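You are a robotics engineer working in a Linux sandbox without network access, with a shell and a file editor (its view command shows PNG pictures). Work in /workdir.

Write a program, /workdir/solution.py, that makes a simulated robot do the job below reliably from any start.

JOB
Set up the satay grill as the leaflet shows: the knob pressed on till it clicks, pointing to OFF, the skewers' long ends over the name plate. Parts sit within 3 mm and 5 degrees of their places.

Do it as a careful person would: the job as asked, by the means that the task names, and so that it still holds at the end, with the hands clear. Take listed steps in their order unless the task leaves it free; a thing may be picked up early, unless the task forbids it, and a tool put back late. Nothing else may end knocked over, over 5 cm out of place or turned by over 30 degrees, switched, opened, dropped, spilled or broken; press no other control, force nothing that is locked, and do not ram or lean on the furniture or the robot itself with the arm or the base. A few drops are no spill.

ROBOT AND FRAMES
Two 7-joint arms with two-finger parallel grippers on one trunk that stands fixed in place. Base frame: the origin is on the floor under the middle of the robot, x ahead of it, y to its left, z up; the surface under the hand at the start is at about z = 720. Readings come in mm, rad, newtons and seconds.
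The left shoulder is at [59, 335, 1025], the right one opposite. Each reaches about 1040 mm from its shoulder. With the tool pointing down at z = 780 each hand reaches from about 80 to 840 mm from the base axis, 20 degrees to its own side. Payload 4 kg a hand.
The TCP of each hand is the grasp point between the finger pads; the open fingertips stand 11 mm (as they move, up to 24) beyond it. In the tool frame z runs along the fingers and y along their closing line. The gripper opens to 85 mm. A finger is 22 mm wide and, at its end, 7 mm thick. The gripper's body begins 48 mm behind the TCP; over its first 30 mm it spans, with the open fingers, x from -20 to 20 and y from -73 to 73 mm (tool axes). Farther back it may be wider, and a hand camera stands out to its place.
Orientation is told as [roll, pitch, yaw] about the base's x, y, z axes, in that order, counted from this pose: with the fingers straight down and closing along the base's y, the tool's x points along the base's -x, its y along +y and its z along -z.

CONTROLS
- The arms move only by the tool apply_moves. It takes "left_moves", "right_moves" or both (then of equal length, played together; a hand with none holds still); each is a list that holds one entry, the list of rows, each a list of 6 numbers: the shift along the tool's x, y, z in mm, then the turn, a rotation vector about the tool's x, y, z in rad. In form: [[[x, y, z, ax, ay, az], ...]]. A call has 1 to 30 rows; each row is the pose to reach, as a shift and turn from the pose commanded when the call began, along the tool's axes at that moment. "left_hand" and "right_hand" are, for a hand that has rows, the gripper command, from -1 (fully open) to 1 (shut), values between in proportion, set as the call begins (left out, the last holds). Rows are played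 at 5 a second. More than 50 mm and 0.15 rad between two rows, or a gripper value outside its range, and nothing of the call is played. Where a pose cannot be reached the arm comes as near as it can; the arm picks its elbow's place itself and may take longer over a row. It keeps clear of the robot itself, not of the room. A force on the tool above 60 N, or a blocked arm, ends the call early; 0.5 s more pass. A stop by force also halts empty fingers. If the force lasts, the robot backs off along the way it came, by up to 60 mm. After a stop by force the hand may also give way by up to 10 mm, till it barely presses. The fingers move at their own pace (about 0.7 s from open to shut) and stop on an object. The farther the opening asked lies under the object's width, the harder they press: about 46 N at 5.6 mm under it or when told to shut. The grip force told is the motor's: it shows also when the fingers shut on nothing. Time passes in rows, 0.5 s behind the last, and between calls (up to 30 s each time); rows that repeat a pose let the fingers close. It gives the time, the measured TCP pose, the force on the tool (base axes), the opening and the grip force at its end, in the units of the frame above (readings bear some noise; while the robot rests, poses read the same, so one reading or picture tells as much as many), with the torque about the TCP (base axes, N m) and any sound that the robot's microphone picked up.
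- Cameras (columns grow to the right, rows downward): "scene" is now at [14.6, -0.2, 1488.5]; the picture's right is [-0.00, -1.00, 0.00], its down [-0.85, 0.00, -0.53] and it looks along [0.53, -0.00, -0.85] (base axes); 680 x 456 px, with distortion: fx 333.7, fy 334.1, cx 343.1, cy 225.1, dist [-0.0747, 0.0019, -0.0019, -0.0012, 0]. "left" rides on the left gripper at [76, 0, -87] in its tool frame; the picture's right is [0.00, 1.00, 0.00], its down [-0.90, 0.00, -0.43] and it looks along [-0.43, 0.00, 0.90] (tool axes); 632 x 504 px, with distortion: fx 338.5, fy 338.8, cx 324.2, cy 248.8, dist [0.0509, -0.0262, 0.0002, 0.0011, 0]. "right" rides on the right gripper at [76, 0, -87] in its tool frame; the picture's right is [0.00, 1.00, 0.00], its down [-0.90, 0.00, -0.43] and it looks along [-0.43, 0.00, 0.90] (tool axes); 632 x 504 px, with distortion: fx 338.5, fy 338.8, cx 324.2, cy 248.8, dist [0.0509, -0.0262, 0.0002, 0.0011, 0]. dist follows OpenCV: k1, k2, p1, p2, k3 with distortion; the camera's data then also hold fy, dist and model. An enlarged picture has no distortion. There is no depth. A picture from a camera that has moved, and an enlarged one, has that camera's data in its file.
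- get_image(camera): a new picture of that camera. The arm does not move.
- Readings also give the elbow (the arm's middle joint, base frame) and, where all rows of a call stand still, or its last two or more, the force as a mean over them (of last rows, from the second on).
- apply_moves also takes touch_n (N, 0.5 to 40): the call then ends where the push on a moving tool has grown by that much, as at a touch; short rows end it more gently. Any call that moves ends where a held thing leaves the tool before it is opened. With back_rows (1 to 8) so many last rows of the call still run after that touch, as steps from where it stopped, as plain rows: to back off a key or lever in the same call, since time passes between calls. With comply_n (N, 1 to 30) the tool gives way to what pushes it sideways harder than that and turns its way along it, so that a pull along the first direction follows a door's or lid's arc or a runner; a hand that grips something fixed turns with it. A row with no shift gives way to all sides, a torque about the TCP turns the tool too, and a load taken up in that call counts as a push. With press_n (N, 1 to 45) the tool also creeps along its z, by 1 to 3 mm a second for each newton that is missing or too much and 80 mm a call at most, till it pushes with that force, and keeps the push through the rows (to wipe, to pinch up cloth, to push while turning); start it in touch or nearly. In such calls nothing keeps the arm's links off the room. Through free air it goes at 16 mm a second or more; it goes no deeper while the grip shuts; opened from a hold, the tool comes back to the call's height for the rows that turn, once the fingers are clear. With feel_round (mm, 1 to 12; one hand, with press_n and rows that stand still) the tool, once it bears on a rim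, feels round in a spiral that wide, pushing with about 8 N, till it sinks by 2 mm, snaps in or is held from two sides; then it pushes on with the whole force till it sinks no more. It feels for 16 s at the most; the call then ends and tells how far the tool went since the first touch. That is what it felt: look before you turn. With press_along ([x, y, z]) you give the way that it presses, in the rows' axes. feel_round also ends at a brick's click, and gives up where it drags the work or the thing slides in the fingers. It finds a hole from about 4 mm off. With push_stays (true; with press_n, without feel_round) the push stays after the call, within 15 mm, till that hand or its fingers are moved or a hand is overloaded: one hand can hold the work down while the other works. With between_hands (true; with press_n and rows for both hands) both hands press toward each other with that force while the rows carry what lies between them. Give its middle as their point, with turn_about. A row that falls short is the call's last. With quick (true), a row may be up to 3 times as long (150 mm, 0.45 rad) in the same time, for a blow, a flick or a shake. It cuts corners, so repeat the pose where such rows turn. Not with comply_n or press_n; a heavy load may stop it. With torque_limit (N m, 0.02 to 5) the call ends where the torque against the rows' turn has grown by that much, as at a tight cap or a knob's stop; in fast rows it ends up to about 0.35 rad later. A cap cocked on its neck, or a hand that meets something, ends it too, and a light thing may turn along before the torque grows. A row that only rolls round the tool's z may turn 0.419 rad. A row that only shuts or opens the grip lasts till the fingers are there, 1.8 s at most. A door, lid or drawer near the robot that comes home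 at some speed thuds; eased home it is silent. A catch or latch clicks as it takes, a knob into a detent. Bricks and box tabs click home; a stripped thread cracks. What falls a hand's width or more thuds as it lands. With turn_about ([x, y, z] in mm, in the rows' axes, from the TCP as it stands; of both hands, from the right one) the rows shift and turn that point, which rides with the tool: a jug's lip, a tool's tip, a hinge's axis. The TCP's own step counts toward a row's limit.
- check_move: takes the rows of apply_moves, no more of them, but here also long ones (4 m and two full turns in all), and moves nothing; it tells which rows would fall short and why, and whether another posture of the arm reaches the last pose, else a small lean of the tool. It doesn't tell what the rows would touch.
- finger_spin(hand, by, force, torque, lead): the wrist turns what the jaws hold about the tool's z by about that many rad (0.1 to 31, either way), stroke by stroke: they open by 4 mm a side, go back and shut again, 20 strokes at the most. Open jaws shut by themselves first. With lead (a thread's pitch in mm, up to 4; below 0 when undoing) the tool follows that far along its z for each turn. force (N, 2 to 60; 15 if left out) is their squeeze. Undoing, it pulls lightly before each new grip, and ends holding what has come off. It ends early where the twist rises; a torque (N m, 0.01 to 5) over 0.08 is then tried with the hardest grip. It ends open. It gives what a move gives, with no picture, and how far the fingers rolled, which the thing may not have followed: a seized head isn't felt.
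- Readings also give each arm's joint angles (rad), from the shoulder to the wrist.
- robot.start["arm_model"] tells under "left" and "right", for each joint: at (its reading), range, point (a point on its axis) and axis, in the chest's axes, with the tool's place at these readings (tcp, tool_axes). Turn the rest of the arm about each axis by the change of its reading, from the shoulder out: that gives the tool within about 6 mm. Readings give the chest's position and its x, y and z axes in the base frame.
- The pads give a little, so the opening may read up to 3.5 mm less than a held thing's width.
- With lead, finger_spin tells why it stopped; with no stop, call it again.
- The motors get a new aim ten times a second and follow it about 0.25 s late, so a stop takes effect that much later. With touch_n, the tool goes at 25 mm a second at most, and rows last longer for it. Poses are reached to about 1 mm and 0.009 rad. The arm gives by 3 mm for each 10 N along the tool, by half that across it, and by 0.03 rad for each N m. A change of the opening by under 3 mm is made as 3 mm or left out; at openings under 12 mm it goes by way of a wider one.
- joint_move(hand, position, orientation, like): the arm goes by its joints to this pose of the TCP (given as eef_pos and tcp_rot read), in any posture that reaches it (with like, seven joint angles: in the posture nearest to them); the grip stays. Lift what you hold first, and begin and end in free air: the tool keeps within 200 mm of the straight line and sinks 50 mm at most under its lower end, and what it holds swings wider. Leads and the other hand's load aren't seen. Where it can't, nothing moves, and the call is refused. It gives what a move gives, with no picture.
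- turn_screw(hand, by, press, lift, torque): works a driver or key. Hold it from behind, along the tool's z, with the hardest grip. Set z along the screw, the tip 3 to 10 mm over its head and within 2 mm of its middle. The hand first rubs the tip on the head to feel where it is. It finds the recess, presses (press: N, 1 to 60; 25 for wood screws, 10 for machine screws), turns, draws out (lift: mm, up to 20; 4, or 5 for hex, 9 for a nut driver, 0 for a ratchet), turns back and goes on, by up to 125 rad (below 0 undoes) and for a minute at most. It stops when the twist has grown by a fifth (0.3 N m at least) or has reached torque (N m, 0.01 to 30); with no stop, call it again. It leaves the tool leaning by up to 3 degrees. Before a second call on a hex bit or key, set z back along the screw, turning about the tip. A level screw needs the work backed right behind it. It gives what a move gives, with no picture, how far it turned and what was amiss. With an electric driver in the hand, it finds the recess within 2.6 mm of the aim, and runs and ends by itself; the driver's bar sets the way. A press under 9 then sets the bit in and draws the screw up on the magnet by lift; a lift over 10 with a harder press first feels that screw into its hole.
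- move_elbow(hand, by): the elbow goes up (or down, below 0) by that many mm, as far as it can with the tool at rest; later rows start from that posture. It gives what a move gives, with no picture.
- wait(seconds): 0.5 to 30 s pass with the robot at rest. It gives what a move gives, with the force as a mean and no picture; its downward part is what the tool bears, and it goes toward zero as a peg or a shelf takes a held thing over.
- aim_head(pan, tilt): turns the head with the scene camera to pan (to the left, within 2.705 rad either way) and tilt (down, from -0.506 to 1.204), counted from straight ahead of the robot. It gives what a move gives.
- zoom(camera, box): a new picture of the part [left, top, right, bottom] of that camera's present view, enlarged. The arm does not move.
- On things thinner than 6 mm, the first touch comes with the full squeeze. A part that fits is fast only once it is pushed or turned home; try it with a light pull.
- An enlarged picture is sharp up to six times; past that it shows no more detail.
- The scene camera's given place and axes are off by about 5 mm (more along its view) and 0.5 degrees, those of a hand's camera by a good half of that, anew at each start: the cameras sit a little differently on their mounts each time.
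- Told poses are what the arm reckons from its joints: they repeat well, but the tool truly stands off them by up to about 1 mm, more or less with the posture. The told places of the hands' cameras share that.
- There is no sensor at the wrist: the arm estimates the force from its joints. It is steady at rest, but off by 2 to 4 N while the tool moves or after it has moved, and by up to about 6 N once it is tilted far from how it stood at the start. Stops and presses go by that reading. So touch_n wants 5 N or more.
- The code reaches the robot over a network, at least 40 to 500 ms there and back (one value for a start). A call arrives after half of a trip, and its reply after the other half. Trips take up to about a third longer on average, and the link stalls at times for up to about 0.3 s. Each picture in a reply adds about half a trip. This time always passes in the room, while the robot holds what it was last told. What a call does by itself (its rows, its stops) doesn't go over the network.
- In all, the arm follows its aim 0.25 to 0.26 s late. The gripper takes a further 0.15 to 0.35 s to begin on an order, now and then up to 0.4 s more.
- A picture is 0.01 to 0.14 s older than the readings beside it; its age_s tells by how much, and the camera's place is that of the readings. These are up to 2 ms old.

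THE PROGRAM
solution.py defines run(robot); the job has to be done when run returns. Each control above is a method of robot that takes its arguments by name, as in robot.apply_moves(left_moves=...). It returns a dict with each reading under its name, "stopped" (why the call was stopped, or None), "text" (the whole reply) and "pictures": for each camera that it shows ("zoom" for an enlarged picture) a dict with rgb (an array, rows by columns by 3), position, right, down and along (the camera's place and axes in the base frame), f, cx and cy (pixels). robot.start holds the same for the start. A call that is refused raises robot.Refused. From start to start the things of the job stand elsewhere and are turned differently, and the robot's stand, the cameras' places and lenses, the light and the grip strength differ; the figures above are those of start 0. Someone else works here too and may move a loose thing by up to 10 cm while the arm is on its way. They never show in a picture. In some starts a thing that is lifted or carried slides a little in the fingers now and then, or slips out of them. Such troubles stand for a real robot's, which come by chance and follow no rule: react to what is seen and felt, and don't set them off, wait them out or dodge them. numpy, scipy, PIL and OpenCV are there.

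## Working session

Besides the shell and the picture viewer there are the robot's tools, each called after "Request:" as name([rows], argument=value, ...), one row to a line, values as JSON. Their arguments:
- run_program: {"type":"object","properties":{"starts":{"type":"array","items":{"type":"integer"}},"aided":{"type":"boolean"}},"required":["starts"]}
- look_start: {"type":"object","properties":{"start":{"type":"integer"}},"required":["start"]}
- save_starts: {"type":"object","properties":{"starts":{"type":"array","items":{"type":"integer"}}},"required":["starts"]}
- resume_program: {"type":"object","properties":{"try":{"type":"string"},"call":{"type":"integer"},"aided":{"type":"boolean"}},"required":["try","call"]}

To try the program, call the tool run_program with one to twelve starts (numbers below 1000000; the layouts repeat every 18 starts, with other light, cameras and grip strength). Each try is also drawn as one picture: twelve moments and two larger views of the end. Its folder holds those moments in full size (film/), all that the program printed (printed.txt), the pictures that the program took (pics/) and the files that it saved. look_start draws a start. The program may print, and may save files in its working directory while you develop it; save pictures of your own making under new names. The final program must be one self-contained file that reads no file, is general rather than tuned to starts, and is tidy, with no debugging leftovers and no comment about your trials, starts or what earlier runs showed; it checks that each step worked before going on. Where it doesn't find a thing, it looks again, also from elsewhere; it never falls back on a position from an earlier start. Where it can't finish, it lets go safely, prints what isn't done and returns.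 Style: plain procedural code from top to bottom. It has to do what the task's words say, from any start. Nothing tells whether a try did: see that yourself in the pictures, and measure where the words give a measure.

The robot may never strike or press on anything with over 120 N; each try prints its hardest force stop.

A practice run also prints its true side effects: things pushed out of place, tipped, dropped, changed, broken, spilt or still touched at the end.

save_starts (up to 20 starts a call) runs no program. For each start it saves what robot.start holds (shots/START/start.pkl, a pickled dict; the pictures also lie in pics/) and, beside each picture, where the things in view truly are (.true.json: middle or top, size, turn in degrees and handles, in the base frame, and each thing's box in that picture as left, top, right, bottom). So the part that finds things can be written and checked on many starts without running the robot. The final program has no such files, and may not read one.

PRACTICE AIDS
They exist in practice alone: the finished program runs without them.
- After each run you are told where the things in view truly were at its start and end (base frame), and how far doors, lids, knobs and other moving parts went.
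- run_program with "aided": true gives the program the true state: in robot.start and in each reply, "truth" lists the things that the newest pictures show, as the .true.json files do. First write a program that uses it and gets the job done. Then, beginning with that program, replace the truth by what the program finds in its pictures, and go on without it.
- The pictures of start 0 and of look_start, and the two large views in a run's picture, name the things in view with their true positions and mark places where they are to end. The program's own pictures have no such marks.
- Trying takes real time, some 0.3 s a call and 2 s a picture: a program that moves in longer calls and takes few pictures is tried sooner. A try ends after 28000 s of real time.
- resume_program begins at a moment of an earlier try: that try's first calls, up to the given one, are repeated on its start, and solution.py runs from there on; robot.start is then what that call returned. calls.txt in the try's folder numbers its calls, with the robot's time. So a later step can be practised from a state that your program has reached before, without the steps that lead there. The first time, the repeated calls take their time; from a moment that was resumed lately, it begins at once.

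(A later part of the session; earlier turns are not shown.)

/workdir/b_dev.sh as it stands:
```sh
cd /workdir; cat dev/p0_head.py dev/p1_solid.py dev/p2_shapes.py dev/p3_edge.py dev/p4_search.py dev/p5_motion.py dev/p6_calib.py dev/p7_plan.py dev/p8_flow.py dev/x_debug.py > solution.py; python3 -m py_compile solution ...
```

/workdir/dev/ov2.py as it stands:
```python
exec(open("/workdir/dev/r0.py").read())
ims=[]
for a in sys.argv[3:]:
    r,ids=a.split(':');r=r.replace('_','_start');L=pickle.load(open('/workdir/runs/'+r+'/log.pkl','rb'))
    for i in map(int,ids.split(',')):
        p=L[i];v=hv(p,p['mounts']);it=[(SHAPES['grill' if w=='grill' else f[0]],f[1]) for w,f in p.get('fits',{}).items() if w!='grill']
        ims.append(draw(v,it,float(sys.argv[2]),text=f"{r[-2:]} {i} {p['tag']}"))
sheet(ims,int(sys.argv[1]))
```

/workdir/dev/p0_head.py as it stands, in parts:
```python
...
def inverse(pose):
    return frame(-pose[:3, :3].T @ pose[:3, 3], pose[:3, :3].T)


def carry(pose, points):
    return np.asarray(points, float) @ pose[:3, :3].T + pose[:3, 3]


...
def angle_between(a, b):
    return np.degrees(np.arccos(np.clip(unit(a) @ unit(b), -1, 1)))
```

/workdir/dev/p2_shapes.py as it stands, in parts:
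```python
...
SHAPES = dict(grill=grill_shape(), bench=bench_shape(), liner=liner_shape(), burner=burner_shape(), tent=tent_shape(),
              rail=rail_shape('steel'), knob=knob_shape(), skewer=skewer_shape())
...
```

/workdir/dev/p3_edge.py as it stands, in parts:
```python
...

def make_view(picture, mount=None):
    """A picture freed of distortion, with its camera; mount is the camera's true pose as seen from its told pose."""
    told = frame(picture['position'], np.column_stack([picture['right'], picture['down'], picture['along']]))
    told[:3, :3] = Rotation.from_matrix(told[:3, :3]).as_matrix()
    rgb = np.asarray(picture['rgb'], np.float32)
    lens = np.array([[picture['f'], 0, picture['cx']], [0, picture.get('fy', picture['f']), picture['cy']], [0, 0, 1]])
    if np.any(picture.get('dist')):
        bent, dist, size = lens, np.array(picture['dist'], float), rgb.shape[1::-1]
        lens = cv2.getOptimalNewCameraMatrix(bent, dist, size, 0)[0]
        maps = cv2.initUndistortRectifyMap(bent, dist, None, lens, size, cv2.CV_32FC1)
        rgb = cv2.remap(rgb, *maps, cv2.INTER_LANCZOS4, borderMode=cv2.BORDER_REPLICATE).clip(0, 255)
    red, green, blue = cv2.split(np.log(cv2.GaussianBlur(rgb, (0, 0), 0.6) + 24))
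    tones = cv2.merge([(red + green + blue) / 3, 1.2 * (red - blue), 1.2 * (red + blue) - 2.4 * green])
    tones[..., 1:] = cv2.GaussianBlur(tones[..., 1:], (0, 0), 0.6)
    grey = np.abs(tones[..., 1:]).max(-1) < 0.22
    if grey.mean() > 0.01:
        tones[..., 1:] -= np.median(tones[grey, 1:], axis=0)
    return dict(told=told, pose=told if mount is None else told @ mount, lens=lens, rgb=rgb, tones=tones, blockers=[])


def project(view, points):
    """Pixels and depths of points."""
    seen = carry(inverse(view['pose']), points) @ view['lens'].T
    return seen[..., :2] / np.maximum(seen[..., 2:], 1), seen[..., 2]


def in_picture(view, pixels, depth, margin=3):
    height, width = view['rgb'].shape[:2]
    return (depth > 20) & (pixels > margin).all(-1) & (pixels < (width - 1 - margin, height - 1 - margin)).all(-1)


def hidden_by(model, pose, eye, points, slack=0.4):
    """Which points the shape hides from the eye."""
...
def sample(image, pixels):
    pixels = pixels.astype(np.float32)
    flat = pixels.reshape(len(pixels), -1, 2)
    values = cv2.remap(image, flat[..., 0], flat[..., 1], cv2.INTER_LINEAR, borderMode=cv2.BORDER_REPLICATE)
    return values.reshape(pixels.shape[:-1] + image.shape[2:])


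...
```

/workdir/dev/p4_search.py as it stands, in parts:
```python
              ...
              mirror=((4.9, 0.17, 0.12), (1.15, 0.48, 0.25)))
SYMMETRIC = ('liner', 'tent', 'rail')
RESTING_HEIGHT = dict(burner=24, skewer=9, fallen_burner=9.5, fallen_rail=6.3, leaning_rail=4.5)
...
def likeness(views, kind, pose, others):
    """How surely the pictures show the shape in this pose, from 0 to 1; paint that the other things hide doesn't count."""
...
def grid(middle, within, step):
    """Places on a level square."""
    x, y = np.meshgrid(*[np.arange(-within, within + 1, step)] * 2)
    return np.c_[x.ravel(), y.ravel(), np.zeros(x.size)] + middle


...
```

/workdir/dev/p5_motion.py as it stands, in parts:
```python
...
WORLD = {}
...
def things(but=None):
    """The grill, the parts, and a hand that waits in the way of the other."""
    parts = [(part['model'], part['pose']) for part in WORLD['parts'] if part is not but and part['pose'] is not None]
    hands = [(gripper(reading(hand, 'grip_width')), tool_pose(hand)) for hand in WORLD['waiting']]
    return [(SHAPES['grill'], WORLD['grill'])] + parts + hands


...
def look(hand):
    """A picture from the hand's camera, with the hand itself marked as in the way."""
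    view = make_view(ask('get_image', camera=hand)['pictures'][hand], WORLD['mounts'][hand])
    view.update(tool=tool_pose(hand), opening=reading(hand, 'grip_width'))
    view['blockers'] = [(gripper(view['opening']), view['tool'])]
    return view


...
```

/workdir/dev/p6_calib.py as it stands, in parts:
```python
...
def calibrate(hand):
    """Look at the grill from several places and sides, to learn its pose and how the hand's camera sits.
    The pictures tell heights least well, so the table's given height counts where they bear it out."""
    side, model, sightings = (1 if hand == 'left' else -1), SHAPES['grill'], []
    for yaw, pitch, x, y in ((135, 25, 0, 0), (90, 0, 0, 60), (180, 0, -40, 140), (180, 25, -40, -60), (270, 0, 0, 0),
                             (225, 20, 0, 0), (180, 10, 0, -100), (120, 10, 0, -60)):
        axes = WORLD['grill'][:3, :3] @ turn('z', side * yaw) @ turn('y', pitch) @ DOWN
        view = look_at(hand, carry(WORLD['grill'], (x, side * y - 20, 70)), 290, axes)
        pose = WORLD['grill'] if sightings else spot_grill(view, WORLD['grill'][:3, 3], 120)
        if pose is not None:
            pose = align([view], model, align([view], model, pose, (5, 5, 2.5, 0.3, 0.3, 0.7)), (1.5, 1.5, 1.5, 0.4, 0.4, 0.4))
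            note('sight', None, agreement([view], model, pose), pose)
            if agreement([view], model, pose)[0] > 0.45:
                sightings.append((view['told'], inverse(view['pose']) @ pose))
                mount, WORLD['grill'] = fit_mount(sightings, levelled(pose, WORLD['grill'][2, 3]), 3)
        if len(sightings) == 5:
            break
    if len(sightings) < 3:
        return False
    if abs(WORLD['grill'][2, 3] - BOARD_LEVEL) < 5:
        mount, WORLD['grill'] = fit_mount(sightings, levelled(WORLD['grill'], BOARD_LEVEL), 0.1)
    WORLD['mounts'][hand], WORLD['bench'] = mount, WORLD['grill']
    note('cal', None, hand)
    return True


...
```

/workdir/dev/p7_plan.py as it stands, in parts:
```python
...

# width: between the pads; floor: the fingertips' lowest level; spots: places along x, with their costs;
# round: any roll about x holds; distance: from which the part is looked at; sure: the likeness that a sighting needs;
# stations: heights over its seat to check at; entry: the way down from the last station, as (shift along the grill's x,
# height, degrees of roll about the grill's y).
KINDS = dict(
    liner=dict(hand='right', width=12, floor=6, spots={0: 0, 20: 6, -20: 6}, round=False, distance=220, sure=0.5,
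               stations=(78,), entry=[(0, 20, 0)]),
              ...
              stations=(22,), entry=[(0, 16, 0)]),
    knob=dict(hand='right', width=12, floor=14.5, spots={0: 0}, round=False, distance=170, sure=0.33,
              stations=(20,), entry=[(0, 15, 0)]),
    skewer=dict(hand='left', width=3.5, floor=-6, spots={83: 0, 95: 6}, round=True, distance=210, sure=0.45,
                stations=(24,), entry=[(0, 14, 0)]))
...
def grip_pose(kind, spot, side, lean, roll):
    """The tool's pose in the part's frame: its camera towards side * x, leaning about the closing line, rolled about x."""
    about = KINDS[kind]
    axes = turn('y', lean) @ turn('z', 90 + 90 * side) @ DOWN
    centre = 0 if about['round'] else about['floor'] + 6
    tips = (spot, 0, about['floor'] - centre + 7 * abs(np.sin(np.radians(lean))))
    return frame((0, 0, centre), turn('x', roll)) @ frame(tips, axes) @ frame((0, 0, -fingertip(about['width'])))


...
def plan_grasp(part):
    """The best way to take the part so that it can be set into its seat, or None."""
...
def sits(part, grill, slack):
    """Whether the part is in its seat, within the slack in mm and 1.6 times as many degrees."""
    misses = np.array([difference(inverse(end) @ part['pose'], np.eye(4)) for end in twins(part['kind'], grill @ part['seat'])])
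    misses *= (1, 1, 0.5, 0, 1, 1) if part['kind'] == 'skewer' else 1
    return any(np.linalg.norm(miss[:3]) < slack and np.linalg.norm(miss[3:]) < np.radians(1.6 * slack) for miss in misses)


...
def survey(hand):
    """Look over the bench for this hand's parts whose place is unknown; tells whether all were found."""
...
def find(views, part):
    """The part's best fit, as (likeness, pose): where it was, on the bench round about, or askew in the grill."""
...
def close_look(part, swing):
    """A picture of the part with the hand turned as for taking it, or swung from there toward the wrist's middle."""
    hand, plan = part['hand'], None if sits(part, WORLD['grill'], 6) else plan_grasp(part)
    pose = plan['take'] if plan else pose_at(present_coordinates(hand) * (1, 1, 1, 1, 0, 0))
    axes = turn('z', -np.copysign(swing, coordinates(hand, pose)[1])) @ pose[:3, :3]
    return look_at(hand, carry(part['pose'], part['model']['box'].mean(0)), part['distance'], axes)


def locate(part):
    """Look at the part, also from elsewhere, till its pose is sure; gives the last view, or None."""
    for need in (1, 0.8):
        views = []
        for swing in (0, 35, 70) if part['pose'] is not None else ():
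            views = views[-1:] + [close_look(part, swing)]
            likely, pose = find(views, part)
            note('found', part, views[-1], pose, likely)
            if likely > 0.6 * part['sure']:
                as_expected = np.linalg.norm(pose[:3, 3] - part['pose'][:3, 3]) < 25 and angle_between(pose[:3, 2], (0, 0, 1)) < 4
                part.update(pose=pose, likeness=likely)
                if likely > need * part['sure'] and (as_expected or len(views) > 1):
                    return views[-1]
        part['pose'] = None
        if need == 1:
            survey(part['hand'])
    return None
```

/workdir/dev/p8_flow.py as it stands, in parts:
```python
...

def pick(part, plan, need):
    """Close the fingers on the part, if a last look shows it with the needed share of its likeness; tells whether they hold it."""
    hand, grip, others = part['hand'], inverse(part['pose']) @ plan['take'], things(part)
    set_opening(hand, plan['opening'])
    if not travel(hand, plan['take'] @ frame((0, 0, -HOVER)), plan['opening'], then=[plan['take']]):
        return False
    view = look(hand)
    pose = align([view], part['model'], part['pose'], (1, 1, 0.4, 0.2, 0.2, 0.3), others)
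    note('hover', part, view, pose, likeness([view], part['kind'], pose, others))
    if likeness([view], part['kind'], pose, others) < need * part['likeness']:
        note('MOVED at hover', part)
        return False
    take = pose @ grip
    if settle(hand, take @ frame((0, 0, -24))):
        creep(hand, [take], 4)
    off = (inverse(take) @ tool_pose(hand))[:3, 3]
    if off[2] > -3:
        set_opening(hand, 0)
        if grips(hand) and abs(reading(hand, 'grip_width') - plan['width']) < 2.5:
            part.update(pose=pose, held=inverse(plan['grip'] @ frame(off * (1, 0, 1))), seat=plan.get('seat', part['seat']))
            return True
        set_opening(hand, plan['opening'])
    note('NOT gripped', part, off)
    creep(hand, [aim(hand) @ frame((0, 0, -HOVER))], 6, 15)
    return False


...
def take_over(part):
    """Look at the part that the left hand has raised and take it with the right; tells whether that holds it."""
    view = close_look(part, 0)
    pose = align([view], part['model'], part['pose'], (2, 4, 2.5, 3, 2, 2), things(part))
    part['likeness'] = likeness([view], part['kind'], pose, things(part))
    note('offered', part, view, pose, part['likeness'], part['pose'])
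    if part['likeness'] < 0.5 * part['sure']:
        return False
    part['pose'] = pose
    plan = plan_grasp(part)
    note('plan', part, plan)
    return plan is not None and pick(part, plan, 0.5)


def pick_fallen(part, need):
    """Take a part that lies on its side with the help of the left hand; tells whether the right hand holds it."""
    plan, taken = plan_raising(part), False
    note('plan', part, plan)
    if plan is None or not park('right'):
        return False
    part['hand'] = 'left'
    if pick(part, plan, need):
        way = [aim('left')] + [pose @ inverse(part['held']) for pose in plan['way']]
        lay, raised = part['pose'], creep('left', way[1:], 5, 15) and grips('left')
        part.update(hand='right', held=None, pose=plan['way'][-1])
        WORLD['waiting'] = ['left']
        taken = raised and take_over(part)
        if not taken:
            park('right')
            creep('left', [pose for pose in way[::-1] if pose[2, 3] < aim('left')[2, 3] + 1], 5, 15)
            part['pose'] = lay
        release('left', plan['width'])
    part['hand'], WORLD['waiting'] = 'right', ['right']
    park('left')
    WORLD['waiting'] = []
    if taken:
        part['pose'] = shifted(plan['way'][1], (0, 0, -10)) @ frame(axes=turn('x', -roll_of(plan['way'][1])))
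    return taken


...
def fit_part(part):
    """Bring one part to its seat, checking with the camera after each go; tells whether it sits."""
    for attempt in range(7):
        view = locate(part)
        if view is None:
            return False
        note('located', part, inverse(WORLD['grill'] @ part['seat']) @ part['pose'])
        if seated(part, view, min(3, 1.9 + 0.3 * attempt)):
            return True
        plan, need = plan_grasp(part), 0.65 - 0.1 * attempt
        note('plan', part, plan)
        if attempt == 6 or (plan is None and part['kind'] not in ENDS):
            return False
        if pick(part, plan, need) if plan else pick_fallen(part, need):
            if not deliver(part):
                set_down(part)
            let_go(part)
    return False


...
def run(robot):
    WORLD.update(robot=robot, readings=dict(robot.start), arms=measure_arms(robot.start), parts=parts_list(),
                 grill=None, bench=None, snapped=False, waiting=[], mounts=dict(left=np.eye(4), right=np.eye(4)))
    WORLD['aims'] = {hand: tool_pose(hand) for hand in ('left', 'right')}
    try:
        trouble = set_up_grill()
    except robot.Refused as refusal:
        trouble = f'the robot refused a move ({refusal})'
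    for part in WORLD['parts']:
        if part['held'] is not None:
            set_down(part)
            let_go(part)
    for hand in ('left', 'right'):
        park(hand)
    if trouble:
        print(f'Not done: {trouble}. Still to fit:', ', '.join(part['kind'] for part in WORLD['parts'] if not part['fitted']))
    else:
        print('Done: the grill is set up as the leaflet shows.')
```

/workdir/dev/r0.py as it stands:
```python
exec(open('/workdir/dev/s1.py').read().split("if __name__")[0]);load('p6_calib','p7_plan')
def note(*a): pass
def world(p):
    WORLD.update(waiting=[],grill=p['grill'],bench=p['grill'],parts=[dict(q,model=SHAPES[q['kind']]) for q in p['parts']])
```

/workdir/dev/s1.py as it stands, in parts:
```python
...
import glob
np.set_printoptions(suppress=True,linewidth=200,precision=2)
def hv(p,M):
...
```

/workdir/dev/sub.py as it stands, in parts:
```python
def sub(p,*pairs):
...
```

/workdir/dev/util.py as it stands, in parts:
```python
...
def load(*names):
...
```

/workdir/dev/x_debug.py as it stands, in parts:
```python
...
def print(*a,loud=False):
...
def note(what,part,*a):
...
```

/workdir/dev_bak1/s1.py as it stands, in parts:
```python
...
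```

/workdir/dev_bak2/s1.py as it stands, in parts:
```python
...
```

```bash
cd /workdir; export OMP_NUM_THREADS=1 OPENBLAS_NUM_THREADS=1; du -sh runs; df -h . | tail -1; cat > dev/k2.py <<'E'
exec(open("/workdir/dev/r0.py").read())
import re
for d in sorted(glob.glob('/workdir/runs/020_*')+glob.glob('/workdir/runs/013_*')+glob.glob('/workdir/runs/012_*')):
    try: L=pickle.load(open(d+'/log.pkl','rb'))
    except OSError: continue
    s=d[-11:]
    for hand in('left','right'):
        ps=[p for p in L if p['cam']==hand];G=L[-1]['grill'];M=L[-1]['mounts'];b=[];r=[];m=[]
        for p in ps[:5]:
            v=hv(p,M);pts=carry(G,grid((-50,0,0),400,10));q=carry(inverse(G),pts);pts=pts[(q[:,0]>-210)&(q[:,0]<110)&(q[:,1]<195)]
            px,de=project(v,pts);ok=in_picture(v,px,de)&~hidden_by(SHAPES['grill'],G,v['pose'][:3,3],pts)
            b.append(np.median(sample(v['rgb'],px[ok]).mean(-1)));m.append(np.median(v['rgb'].mean(-1)))
        allm=[np.median(p['rgb'].mean(-1)) for p in ps]
        s+=f" | {hand[0]} board {np.array(b).round().astype(int)} med {int(np.median(m))} all {int(np.min(allm))}..{int(np.max(allm))}"
    print(s)
E
python3 dev/k2.py
```

```text
6.1G	runs
/dev/vda        252G  7.6G   74G  10% /
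012_start14 | l board [108 106 112  96  93] med 103 all 69..109 | r board [81 90 74 71 88] med 84 all 53..119
012_start18 | l board [82 96 79 86 76] med 89 all 65..98 | r board [ 81 100  74  79  87] med 94 all 55..114
012_start24 | l board [99 78 94 86 81] med 87 all 68..97 | r board [93 92 76 98 97] med 90 all 62..110
012_start25 | l board [71 79 80 77 72] med 81 all 63..89 | r board [63 77 64 78 94] med 80 all 54..104
013_start37 | l board [85 90 94 77 80] med 81 all 65..87 | r board [72 72 59 87 80] med 71 all 48..97
013_start38 | l board [87 84 85 86 92] med 90 all 65..93 | r board [ 90  87  71  93 108] med 87 all 62..111
013_start39 | l board [ 89 100  94  98  90] med 102 all 76..109 | r board [72 89 84 60 80] med 92 all 55..118
013_start40 | l board [94 89 93 96 74] med 93 all 69..100 | r board [72 94 79 65 80] med 91 all 57..118
013_start41 | l board [72 83 74 80 70] med 80 all 64..93 | r board [61 93 65 74 84] med 89 all 53..113
013_start44 | l board [ 91  96 108  87  82] med 95 all 67..99 | r board [67 71 64 54 70] med 71 all 38..88
013_start45 | l board [84 73 77 74 64] med 77 all 70..85 | r board [84 85 78 77 82] med 81 all 47..113
013_start46 | l board [87 74 83 72 83] med 86 all 76..90 | r board [72 80 61 77 83] med 74 all 55..104
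020_start63 | l board [85 86 90 83 78] med 89 all 64..93 | r board [57 81 62 65 84] med 70 all 45..100
020_start64 | l board [84 73 95 95 91] med 92 all 70..102 | r board [ 82 103  72 107  90] med 90 all 65..128
020_start65 | l board [81 85 76 83 71] med 84 all 66..89 | r board [55 84 63 54 74] med 75 all 44..104
020_start66 | l board [98 88 84 87 78] med 84 all 80..90 | r board [74 89 75 88 91] med 84 all 60..105
020_start67 | l board [74 64 76 67 72] med 74 all 57..81 | r board [72 78 63 87 98] med 77 all 58..102
020_start69 | l board [85 87 91 94 81] med 91 all 66..97 | r board [63 84 71 78 79] med 88 all 44..111
020_start70 | l board [72 70 60 63 54] med 66 all 48..73 | r board [69 88 60 65 82] med 92 all 55..106
020_start71 | l board [94 83 84 90 80] med 90 all 66..98 | r board [ 84  84  71  99 103] med 82 all 59..115
```

```bash
cd /workdir; export OMP_NUM_THREADS=1 OPENBLAS_NUM_THREADS=1; python3 dev/ov2.py 3 0.7 020_70:62,63,64 020_63:64,74 020_70:5
```

```text
(no output)
```

View /workdir/pics/m.png

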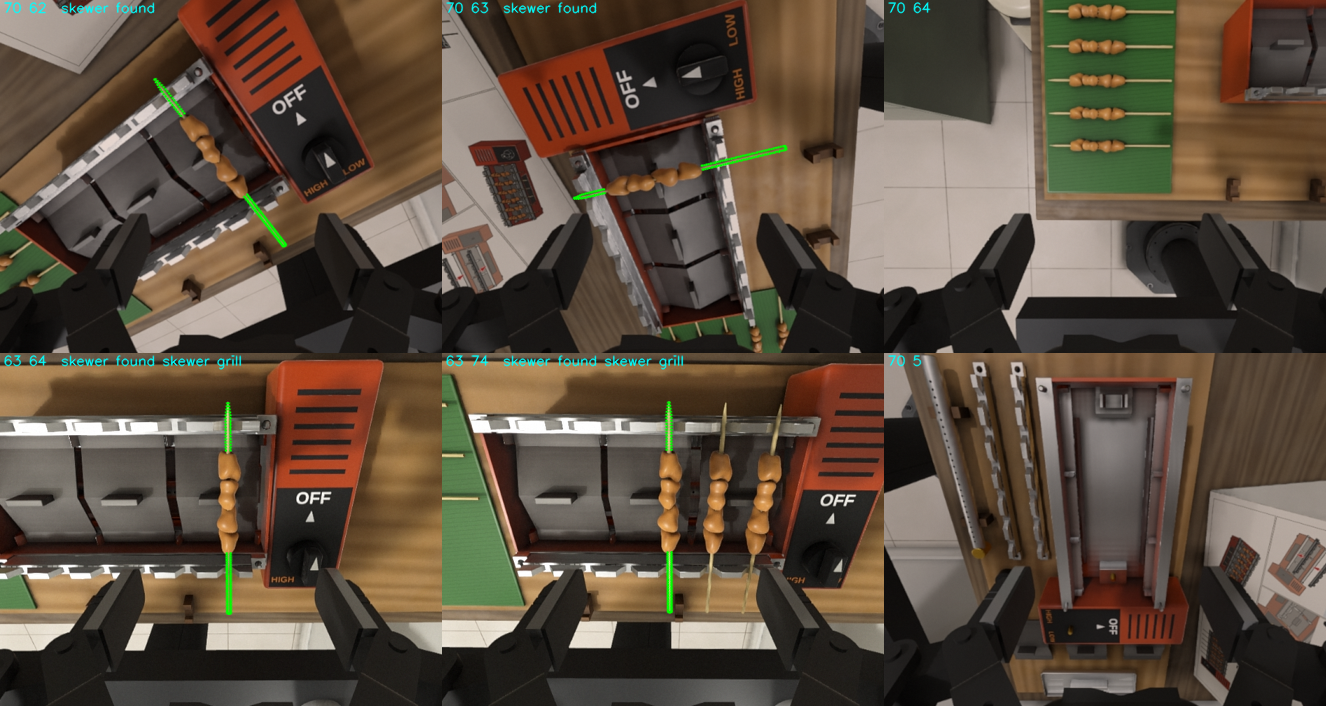

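```bash
cd /workdir; export OMP_NUM_THREADS=1 OPENBLAS_NUM_THREADS=1; cat dev/sub.py; cat dev/util.py | head -30; cat > dev/k3.py <<'E'
exec(open("/workdir/dev/r0.py").read())
import collections
for d in sorted(glob.glob('/workdir/runs/020_*')):
    L=pickle.load(open(d+'/log.pkl','rb'))
    gain={h:87/np.median([np.median(p['rgb'].mean(-1)) for p in L if p['cam']==h][:5]) for h in('left','right')}
    R=collections.defaultdict(list)
    for i,p in enumerate(L):
        f=p.get('fits',{}).get('found')
        if not f: continue
        world(p);part=WORLD['parts'][f[2]];oth=things(part);k=f[0]
        R[k].append([likeness([hv(dict(p,rgb=np.float32(p['rgb'])*g),p['mounts'])],k,f[1],oth) for g in(1,gain[p['cam']])])
    print(d[-2:],np.round(list(gain.values()),2),' '.join(f"{k[:2]} {np.min(v,0).round(2)}{np.median(v,0).round(2)}" for k,v in R.items()).replace('0.','.'))
E
python3 dev/k3.py
```

```text
def sub(p,*pairs):
    p='/workdir/dev/'+p+'.py';s=open(p).read()
    for a,b in zip(pairs[::2],pairs[1::2]):
        assert s.count(a)==1,(p,a,s.count(a));s=s.replace(a,b)
    open(p,'w').write(s)
import sys,pickle,json,os,time
from PIL import Image
def load(*names):
    for f in names: exec(open(f'/workdir/dev/{f}.py').read(),globals())
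R0=np.diag([-1.,1,-1]) if 'np' in globals() else None
def toolpose(st,cam):
    return frame(st[cam+'_eef_pos'],Rotation.from_euler('xyz',st[cam+'_tcp_rot']).as_matrix()@np.diag([-1.,1,-1]))
def draw(view,items,sc=1.5,hull=False,text=None):
    im=cv2.resize(view['rgb'].astype(np.uint8),None,fx=sc,fy=sc,interpolation=cv2.INTER_CUBIC)
    for m,T in items:
        if hull:
            u,d=project(view,carry(T,m['hull']));U=u[d>0]
        else:
            idx=outline_points(view,m,T,[o for o in items if o[1] is not T])
            if len(idx)==0: continue
            U=project(view,carry(T,m['points'][idx]))[0]
        for u in U:
            u=(u+.5)*sc-.5
            if abs(u).max()<5000: cv2.circle(im,(int(u[0]*16),int(u[1]*16)),10,(0,255,0),-1,cv2.LINE_AA,4)
    if text: cv2.putText(im,text,(3,12),0,.45,(0,255,255),1,cv2.LINE_AA)
    return im
def sheet(ims,cols,out='/workdir/pics/m.png'):
    h=max(i.shape[0] for i in ims);w=max(i.shape[1] for i in ims)
    W=np.zeros((h*((len(ims)+cols-1)//cols),w*cols,3),np.uint8)
    for k,i in enumerate(ims): W[h*(k//cols):h*(k//cols)+i.shape[0],w*(k%cols):w*(k%cols)+i.shape[1]]=i
    Image.fromarray(W).save(out)
63 [0.98 1.23] li [.77 .78][.81 .81] bu [.61 .61][.62 .61] te [.5  .54][.64 .66] ra [.42 .42][.47 .47] kn [.48 .49][.59 .57] sk [.47 .47][.72 .72]
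64 [0.95 0.96] li [.69 .7 ][.8  .81] bu [.51 .5 ][.56 .55] te [.53 .52][.57 .57] ra [.44 .44][.47 .47] kn [.45 .45][.55 .55] sk [.58 .56][.71 .69]
65 [1.04 1.15] li [.75 .74][.77 .75] bu [.47 .5 ][.56 .58] te [.5  .52][.53 .55] ra [.43 .43][.48 .48] kn [.46 .46][.56 .55] sk [.47 .48][.6 .6]
66 [1.04 1.03] li [.8 .8][.81 .81] bu [.54 .54][.61 .62] te [.54 .54][.62 .62] ra [.46 .46][.5  .49] kn [.64 .64][.65 .65]
67 [1.18 1.12] li [.7  .69][.74 .73] bu [.34 .36][.49 .49] te [.42 .44][.52 .54] ra [.33 .33][.4 .4] kn [.39 .4 ][.48 .47] sk [.41 .47][.51 .57]
69 [0.95 0.99] li [.76 .76][.79 .79] bu [.55 .55][.61 .61] te [.49 .48][.6 .6] ra [.47 .47][.51 .51] kn [.5 .5][.59 .59] sk [.51 .5 ][.69 .68]
70 [1.3  0.94] li [.8 .8][.81 .82] bu [.52 .51][.59 .58] te [.52 .51][.58 .57] ra [.43 .43][.47 .47] kn [.44 .44][.53 .54] sk [.18 .19][.31 .38]
71 [0.97 1.05] li [.77 .77][.81 .81] bu [.58 .59][.64 .64] te [.54 .55][.62 .63] ra [.49 .48][.52 .52] kn [.5 .5][.58 .57] sk [.48 .47][.66 .65]
```

```bash
cd /workdir; export OMP_NUM_THREADS=1 OPENBLAS_NUM_THREADS=1; grep "survey.* skewer\|^skewer found" runs/020_start70/log.txt | tail -9 | cut -c1-110
python3 - <<'E'
exec(open('dev/sub.py').read())
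sub('p3_edge','''def make_view(picture, mount=None):
    """A picture freed of distortion, with its camera; mount is the camera's true pose as seen from its told pose."""''',
'''def make_view(picture, mount=None, gain=1):
    """A picture brightened by the gain and freed of distortion, with its camera; mount is the camera's true pose as seen from its told pose."""''',
"    rgb = np.asarray(picture['rgb'], np.float32)\n","    rgb = np.asarray(picture['rgb'], np.float32) * np.float32(gain)\n",
"borderMode=cv2.BORDER_REPLICATE).clip(0, 255)","borderMode=cv2.BORDER_REPLICATE).clip(0, None)")
sub('p5_motion',"WORLD['mounts'][hand])\n    view.update","WORLD['mounts'][hand], WORLD['gains'][hand])\n    view.update")
sub('p6_calib','''to learn its pose and how the hand's camera sits.''','''to learn its pose, how the hand's camera sits and how bright its pictures are.''',
"    side, model, sightings = (1 if hand == 'left' else -1), SHAPES['grill'], []\n","    side, model, sightings, levels = (1 if hand == 'left' else -1), SHAPES['grill'], [], []\n",
"        pose = WORLD['grill'] if sightings else","        levels.append(np.median(view['rgb'].mean(-1)))\n        pose = WORLD['grill'] if sightings else",
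"    WORLD['mounts'][hand], WORLD['bench'] = mount, WORLD['grill']\n","    WORLD['mounts'][hand], WORLD['gains'][hand], WORLD['bench'] = mount, np.clip(USUAL_BRIGHTNESS / np.median(levels), 0.7, 1.6), WORLD['grill']\n")
sub('p4_search',"SYMMETRIC = (","USUAL_BRIGHTNESS = 87\nSYMMETRIC = (")
sub('p8_flow',"snapped=False, waiting=[], mounts=dict(left=np.eye(4), right=np.eye(4)))","snapped=False, waiting=[],\n                 mounts=dict(left=np.eye(4), right=np.eye(4)), gains=dict(left=1, right=1))",
'''def pick(part, plan, need):
    """Close the fingers on the part, if a last look shows it with the needed share of its likeness; tells whether they hold it."""''',
'''def pick(part, plan, attempt):
    """Close the fingers on the part, if a last look shows it unmoved and they get down far enough; tells whether they hold it.
    Later attempts are less strict in both."""''',
"< need * part['likeness']:","< (0.65 - 0.1 * attempt) * part['likeness']:",
"    if off[2] > -3:\n","    if off[2] > -3 - 0.8 * attempt:\n",
"pick(part, plan, 0.5)","pick(part, plan, 1.5)",
"def pick_fallen(part, need):","def pick_fallen(part, attempt):",
"    if pick(part, plan, need):\n        way","    if pick(part, plan, attempt):\n        way",
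"        plan, need = plan_grasp(part), 0.65 - 0.1 * attempt\n","        plan = plan_grasp(part)\n",
"if pick(part, plan, need) if plan else pick_fallen(part, need):","if pick(part, plan, attempt) if plan else pick_fallen(part, attempt):")
sub('p7_plan',"sure=0.45,","sure=0.4,",
"# width: between the pads; floor: the fingertips' lowest level; spots: places along x, with their costs;\n# round:",
"# width: between the pads; floor: the fingertips' lowest level; brim: how far aside the part itself lies under that level;\n# spots: places along x, with their costs; round:",
"round: any roll about x holds; distance: from which the part is looked at; sure: the likeness that a sighting needs;\n# stations:","round: any roll about x holds; distance: from which the part is looked at;\n# sure: the likeness that a sighting needs; stations:",
"heights over its seat to check at; entry: the way down from the last station, as (shift along the grill's x,\n# height, degrees of roll about the grill's y).","heights over its seat to check at; entry: the way down from the last\n# station, as (shift along the grill's x, height, degrees of roll about the grill's y).",
"width=12, floor=6,","width=12, floor=6, brim=10,","width=12, floor=14.5,","width=12, floor=14.5, brim=13,",
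"about['floor'] - centre + 7 * abs(np.sin(np.radians(lean))))","about['floor'] - centre + np.abs(np.sin(np.radians([lean, roll]))) @ (7, about.get('brim', 0)))")
s=open('dev/p7_plan.py').read();i=s.index('def locate(part):')
s=s[:i]+'''def inspect(part, need):
    """Look at the part from up to three sides; gives the view that shows it with the needed share of a sure likeness, or None.
    A part that none of them shows even faintly loses its pose."""
    views, glimpsed = [], False
    for swing in (0, 35, 70) if part['pose'] is not None else ():
        views = views[-1:] + [close_look(part, swing)]
        likely, pose = find(views, part)
        note('found', part, views[-1], pose, likely)
        if likely > 0.6 * part['sure']:
            as_expected = np.linalg.norm(pose[:3, 3] - part['pose'][:3, 3]) < 25 and angle_between(pose[:3, 2], (0, 0, 1)) < 4
            part['pose'], part['likeness'], glimpsed = pose, likely, True
            if likely > need * part['sure'] and (as_expected or len(views) > 1):
                return views[-1]
    if not glimpsed:
        part['pose'] = None
    return None


def locate(part):
    """Look for the part where it was, then all over the bench, then where it showed faintly; gives a view of it, or None."""
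    view = inspect(part, 1)
    if view is None:
        glimpse, part['pose'] = part['pose'], None
        survey(part['hand'])
        view = inspect(part, 0.8)
        if view is None:
            part['pose'] = glimpse
            view = inspect(part, 0.7)
    return view
'''
open('dev/p7_plan.py','w').write(s)
E
sed -n 1,12p dev/p7_plan.py; cat b_dev.sh b_final.sh
```

```text
 survey #7 skewer 0.58 [-174.5  326.    13.1] yaw -89.95 tilt 0.0 
skewer found #57 0.59 [-0.6  -0.7  -0.04] [ 0.01 -0.01 -0.14] 
skewer found #61 0.42 [ 0.18  1.1  -0.09] [ 0.01 -0.    0.18] 
skewer found #62 0.41 [-1.11 -0.24  1.23] [ 0.   -0.   -0.01] 
skewer found #63 0.37 [ 0.51 -0.29 -0.76] [-0.    0.08  0.03] 
 survey #65 skewer 0.3 [ 28.5 173.4  10. ] yaw 90.43 tilt 0.1 
skewer found #66 0.27 [137.18 -47.51   3.31] [  0.25  -0.01 179.66] 
skewer found #67 0.23 [138.08 -47.52   3.37] [  0.21  -0.01 179.64] 
skewer found #68 0.28 [123.53 -47.31   2.7 ] [ 0.    0.11 -0.36] 


# ---------------------------------------------------------------- planning grasps

# width: between the pads; floor: the fingertips' lowest level; brim: how far aside the part itself lies under that level;
# spots: places along x, with their costs; round: any roll about x holds; distance: from which the part is looked at;
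# sure: the likeness that a sighting needs; stations: heights over its seat to check at; entry: the way down from the last
# station, as (shift along the grill's x, height, degrees of roll about the grill's y).
KINDS = dict(
    liner=dict(hand='right', width=12, floor=6, brim=10, spots={0: 0, 20: 6, -20: 6}, round=False, distance=220, sure=0.5,
               stations=(78,), entry=[(0, 20, 0)]),
    burner=dict(hand='right', width=16, floor=-7, spots={20: 0, 0: 4, 40: 5, -20: 12}, round=True, distance=230, sure=0.38,
cd /workdir; cat dev/p0_head.py dev/p1_solid.py dev/p2_shapes.py dev/p3_edge.py dev/p4_search.py dev/p5_motion.py dev/p6_calib.py dev/p7_plan.py dev/p8_flow.py dev/x_debug.py > solution.py; python3 -m py_compile solution.py
cd /workdir; cat dev/p0_head.py dev/p1_solid.py dev/p2_shapes.py dev/p3_edge.py dev/p4_search.py dev/p5_motion.py dev/p6_calib.py dev/p7_plan.py dev/p8_flow.py | grep -v -E '^\s*note\(' > solution.py; python3 -m py_compile solution.py
```

```bash
cd /workdir; export OMP_NUM_THREADS=1 OPENBLAS_NUM_THREADS=1; python3 - <<'E'
s=open('dev/p7_plan.py').read();i=s.index('def inspect(part, need):')
s=s[:i]+'''def inspect(part, need):
    """Look at the part from up to three sides; gives the view that shows it with the needed share of a sure likeness, or None.
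    A part that none of them shows even faintly loses its pose."""
    views, part['likeness'] = [], 0
    for swing in (0, 35, 70) if part['pose'] is not None else ():
        views = views[-1:] + [close_look(part, swing)]
        likely, pose = find(views, part)
        note('found', part, views[-1], pose, likely)
        if likely > max(0.6 * part['sure'], 0.8 * part['likeness']):
            as_expected = np.linalg.norm(pose[:3, 3] - part['pose'][:3, 3]) < 25 and angle_between(pose[:3, 2], (0, 0, 1)) < 4
            part.update(pose=pose, likeness=likely)
            if likely > need * part['sure'] and (as_expected or len(views) > 1):
                return views[-1]
    if not part['likeness']:
        part['pose'] = None
    return None


def locate(part):
    """Look for the part where it was, then all over the bench, then again where it showed best; gives a view of it, or None."""
    view = inspect(part, 1)
    if view is None:
        glimpse, likely, part['pose'] = part['pose'], part['likeness'], None
        survey(part['hand'])
        view = inspect(part, 1)
        if view is None:
            part['pose'] = glimpse if likely > part['likeness'] else part['pose']
            view = inspect(part, 0.7)
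    return view
'''
open('dev/p7_plan.py','w').write(s)
E
grep -n "likeness'\]\|likeness=" dev/p*.py | cut -c1-140; sh b_dev.sh
```

```text
dev/p7_plan.py:219:    views, part['likeness'] = [], 0
dev/p7_plan.py:224:        if likely > max(0.6 * part['sure'], 0.8 * part['likeness']):
dev/p7_plan.py:226:            part.update(pose=pose, likeness=likely)
dev/p7_plan.py:229:    if not part['likeness']:
dev/p7_plan.py:238:        glimpse, likely, part['pose'] = part['pose'], part['likeness'], None
dev/p7_plan.py:242:            part['pose'] = glimpse if likely > part['likeness'] else part['pose']
dev/p8_flow.py:53:    if likeness([view], part['kind'], pose, others) < (0.65 - 0.1 * attempt) * part['likeness']:
dev/p8_flow.py:156:    part['likeness'] = likeness([view], part['kind'], pose, things(part))
dev/p8_flow.py:157:    note('offered', part, view, pose, part['likeness'], part['pose'])
dev/p8_flow.py:158:    if part['likeness'] < 0.5 * part['sure']:
```

```bash
cd /workdir; python3 - <<'E'
exec(open('dev/sub.py').read())
sub('p7_plan',"if likely > max(0.6 * part['sure'], 0.8 * part['likeness']):","if likely > 0.6 * part['sure']:")
E
sh b_dev.sh
```

```text
(no output)
```

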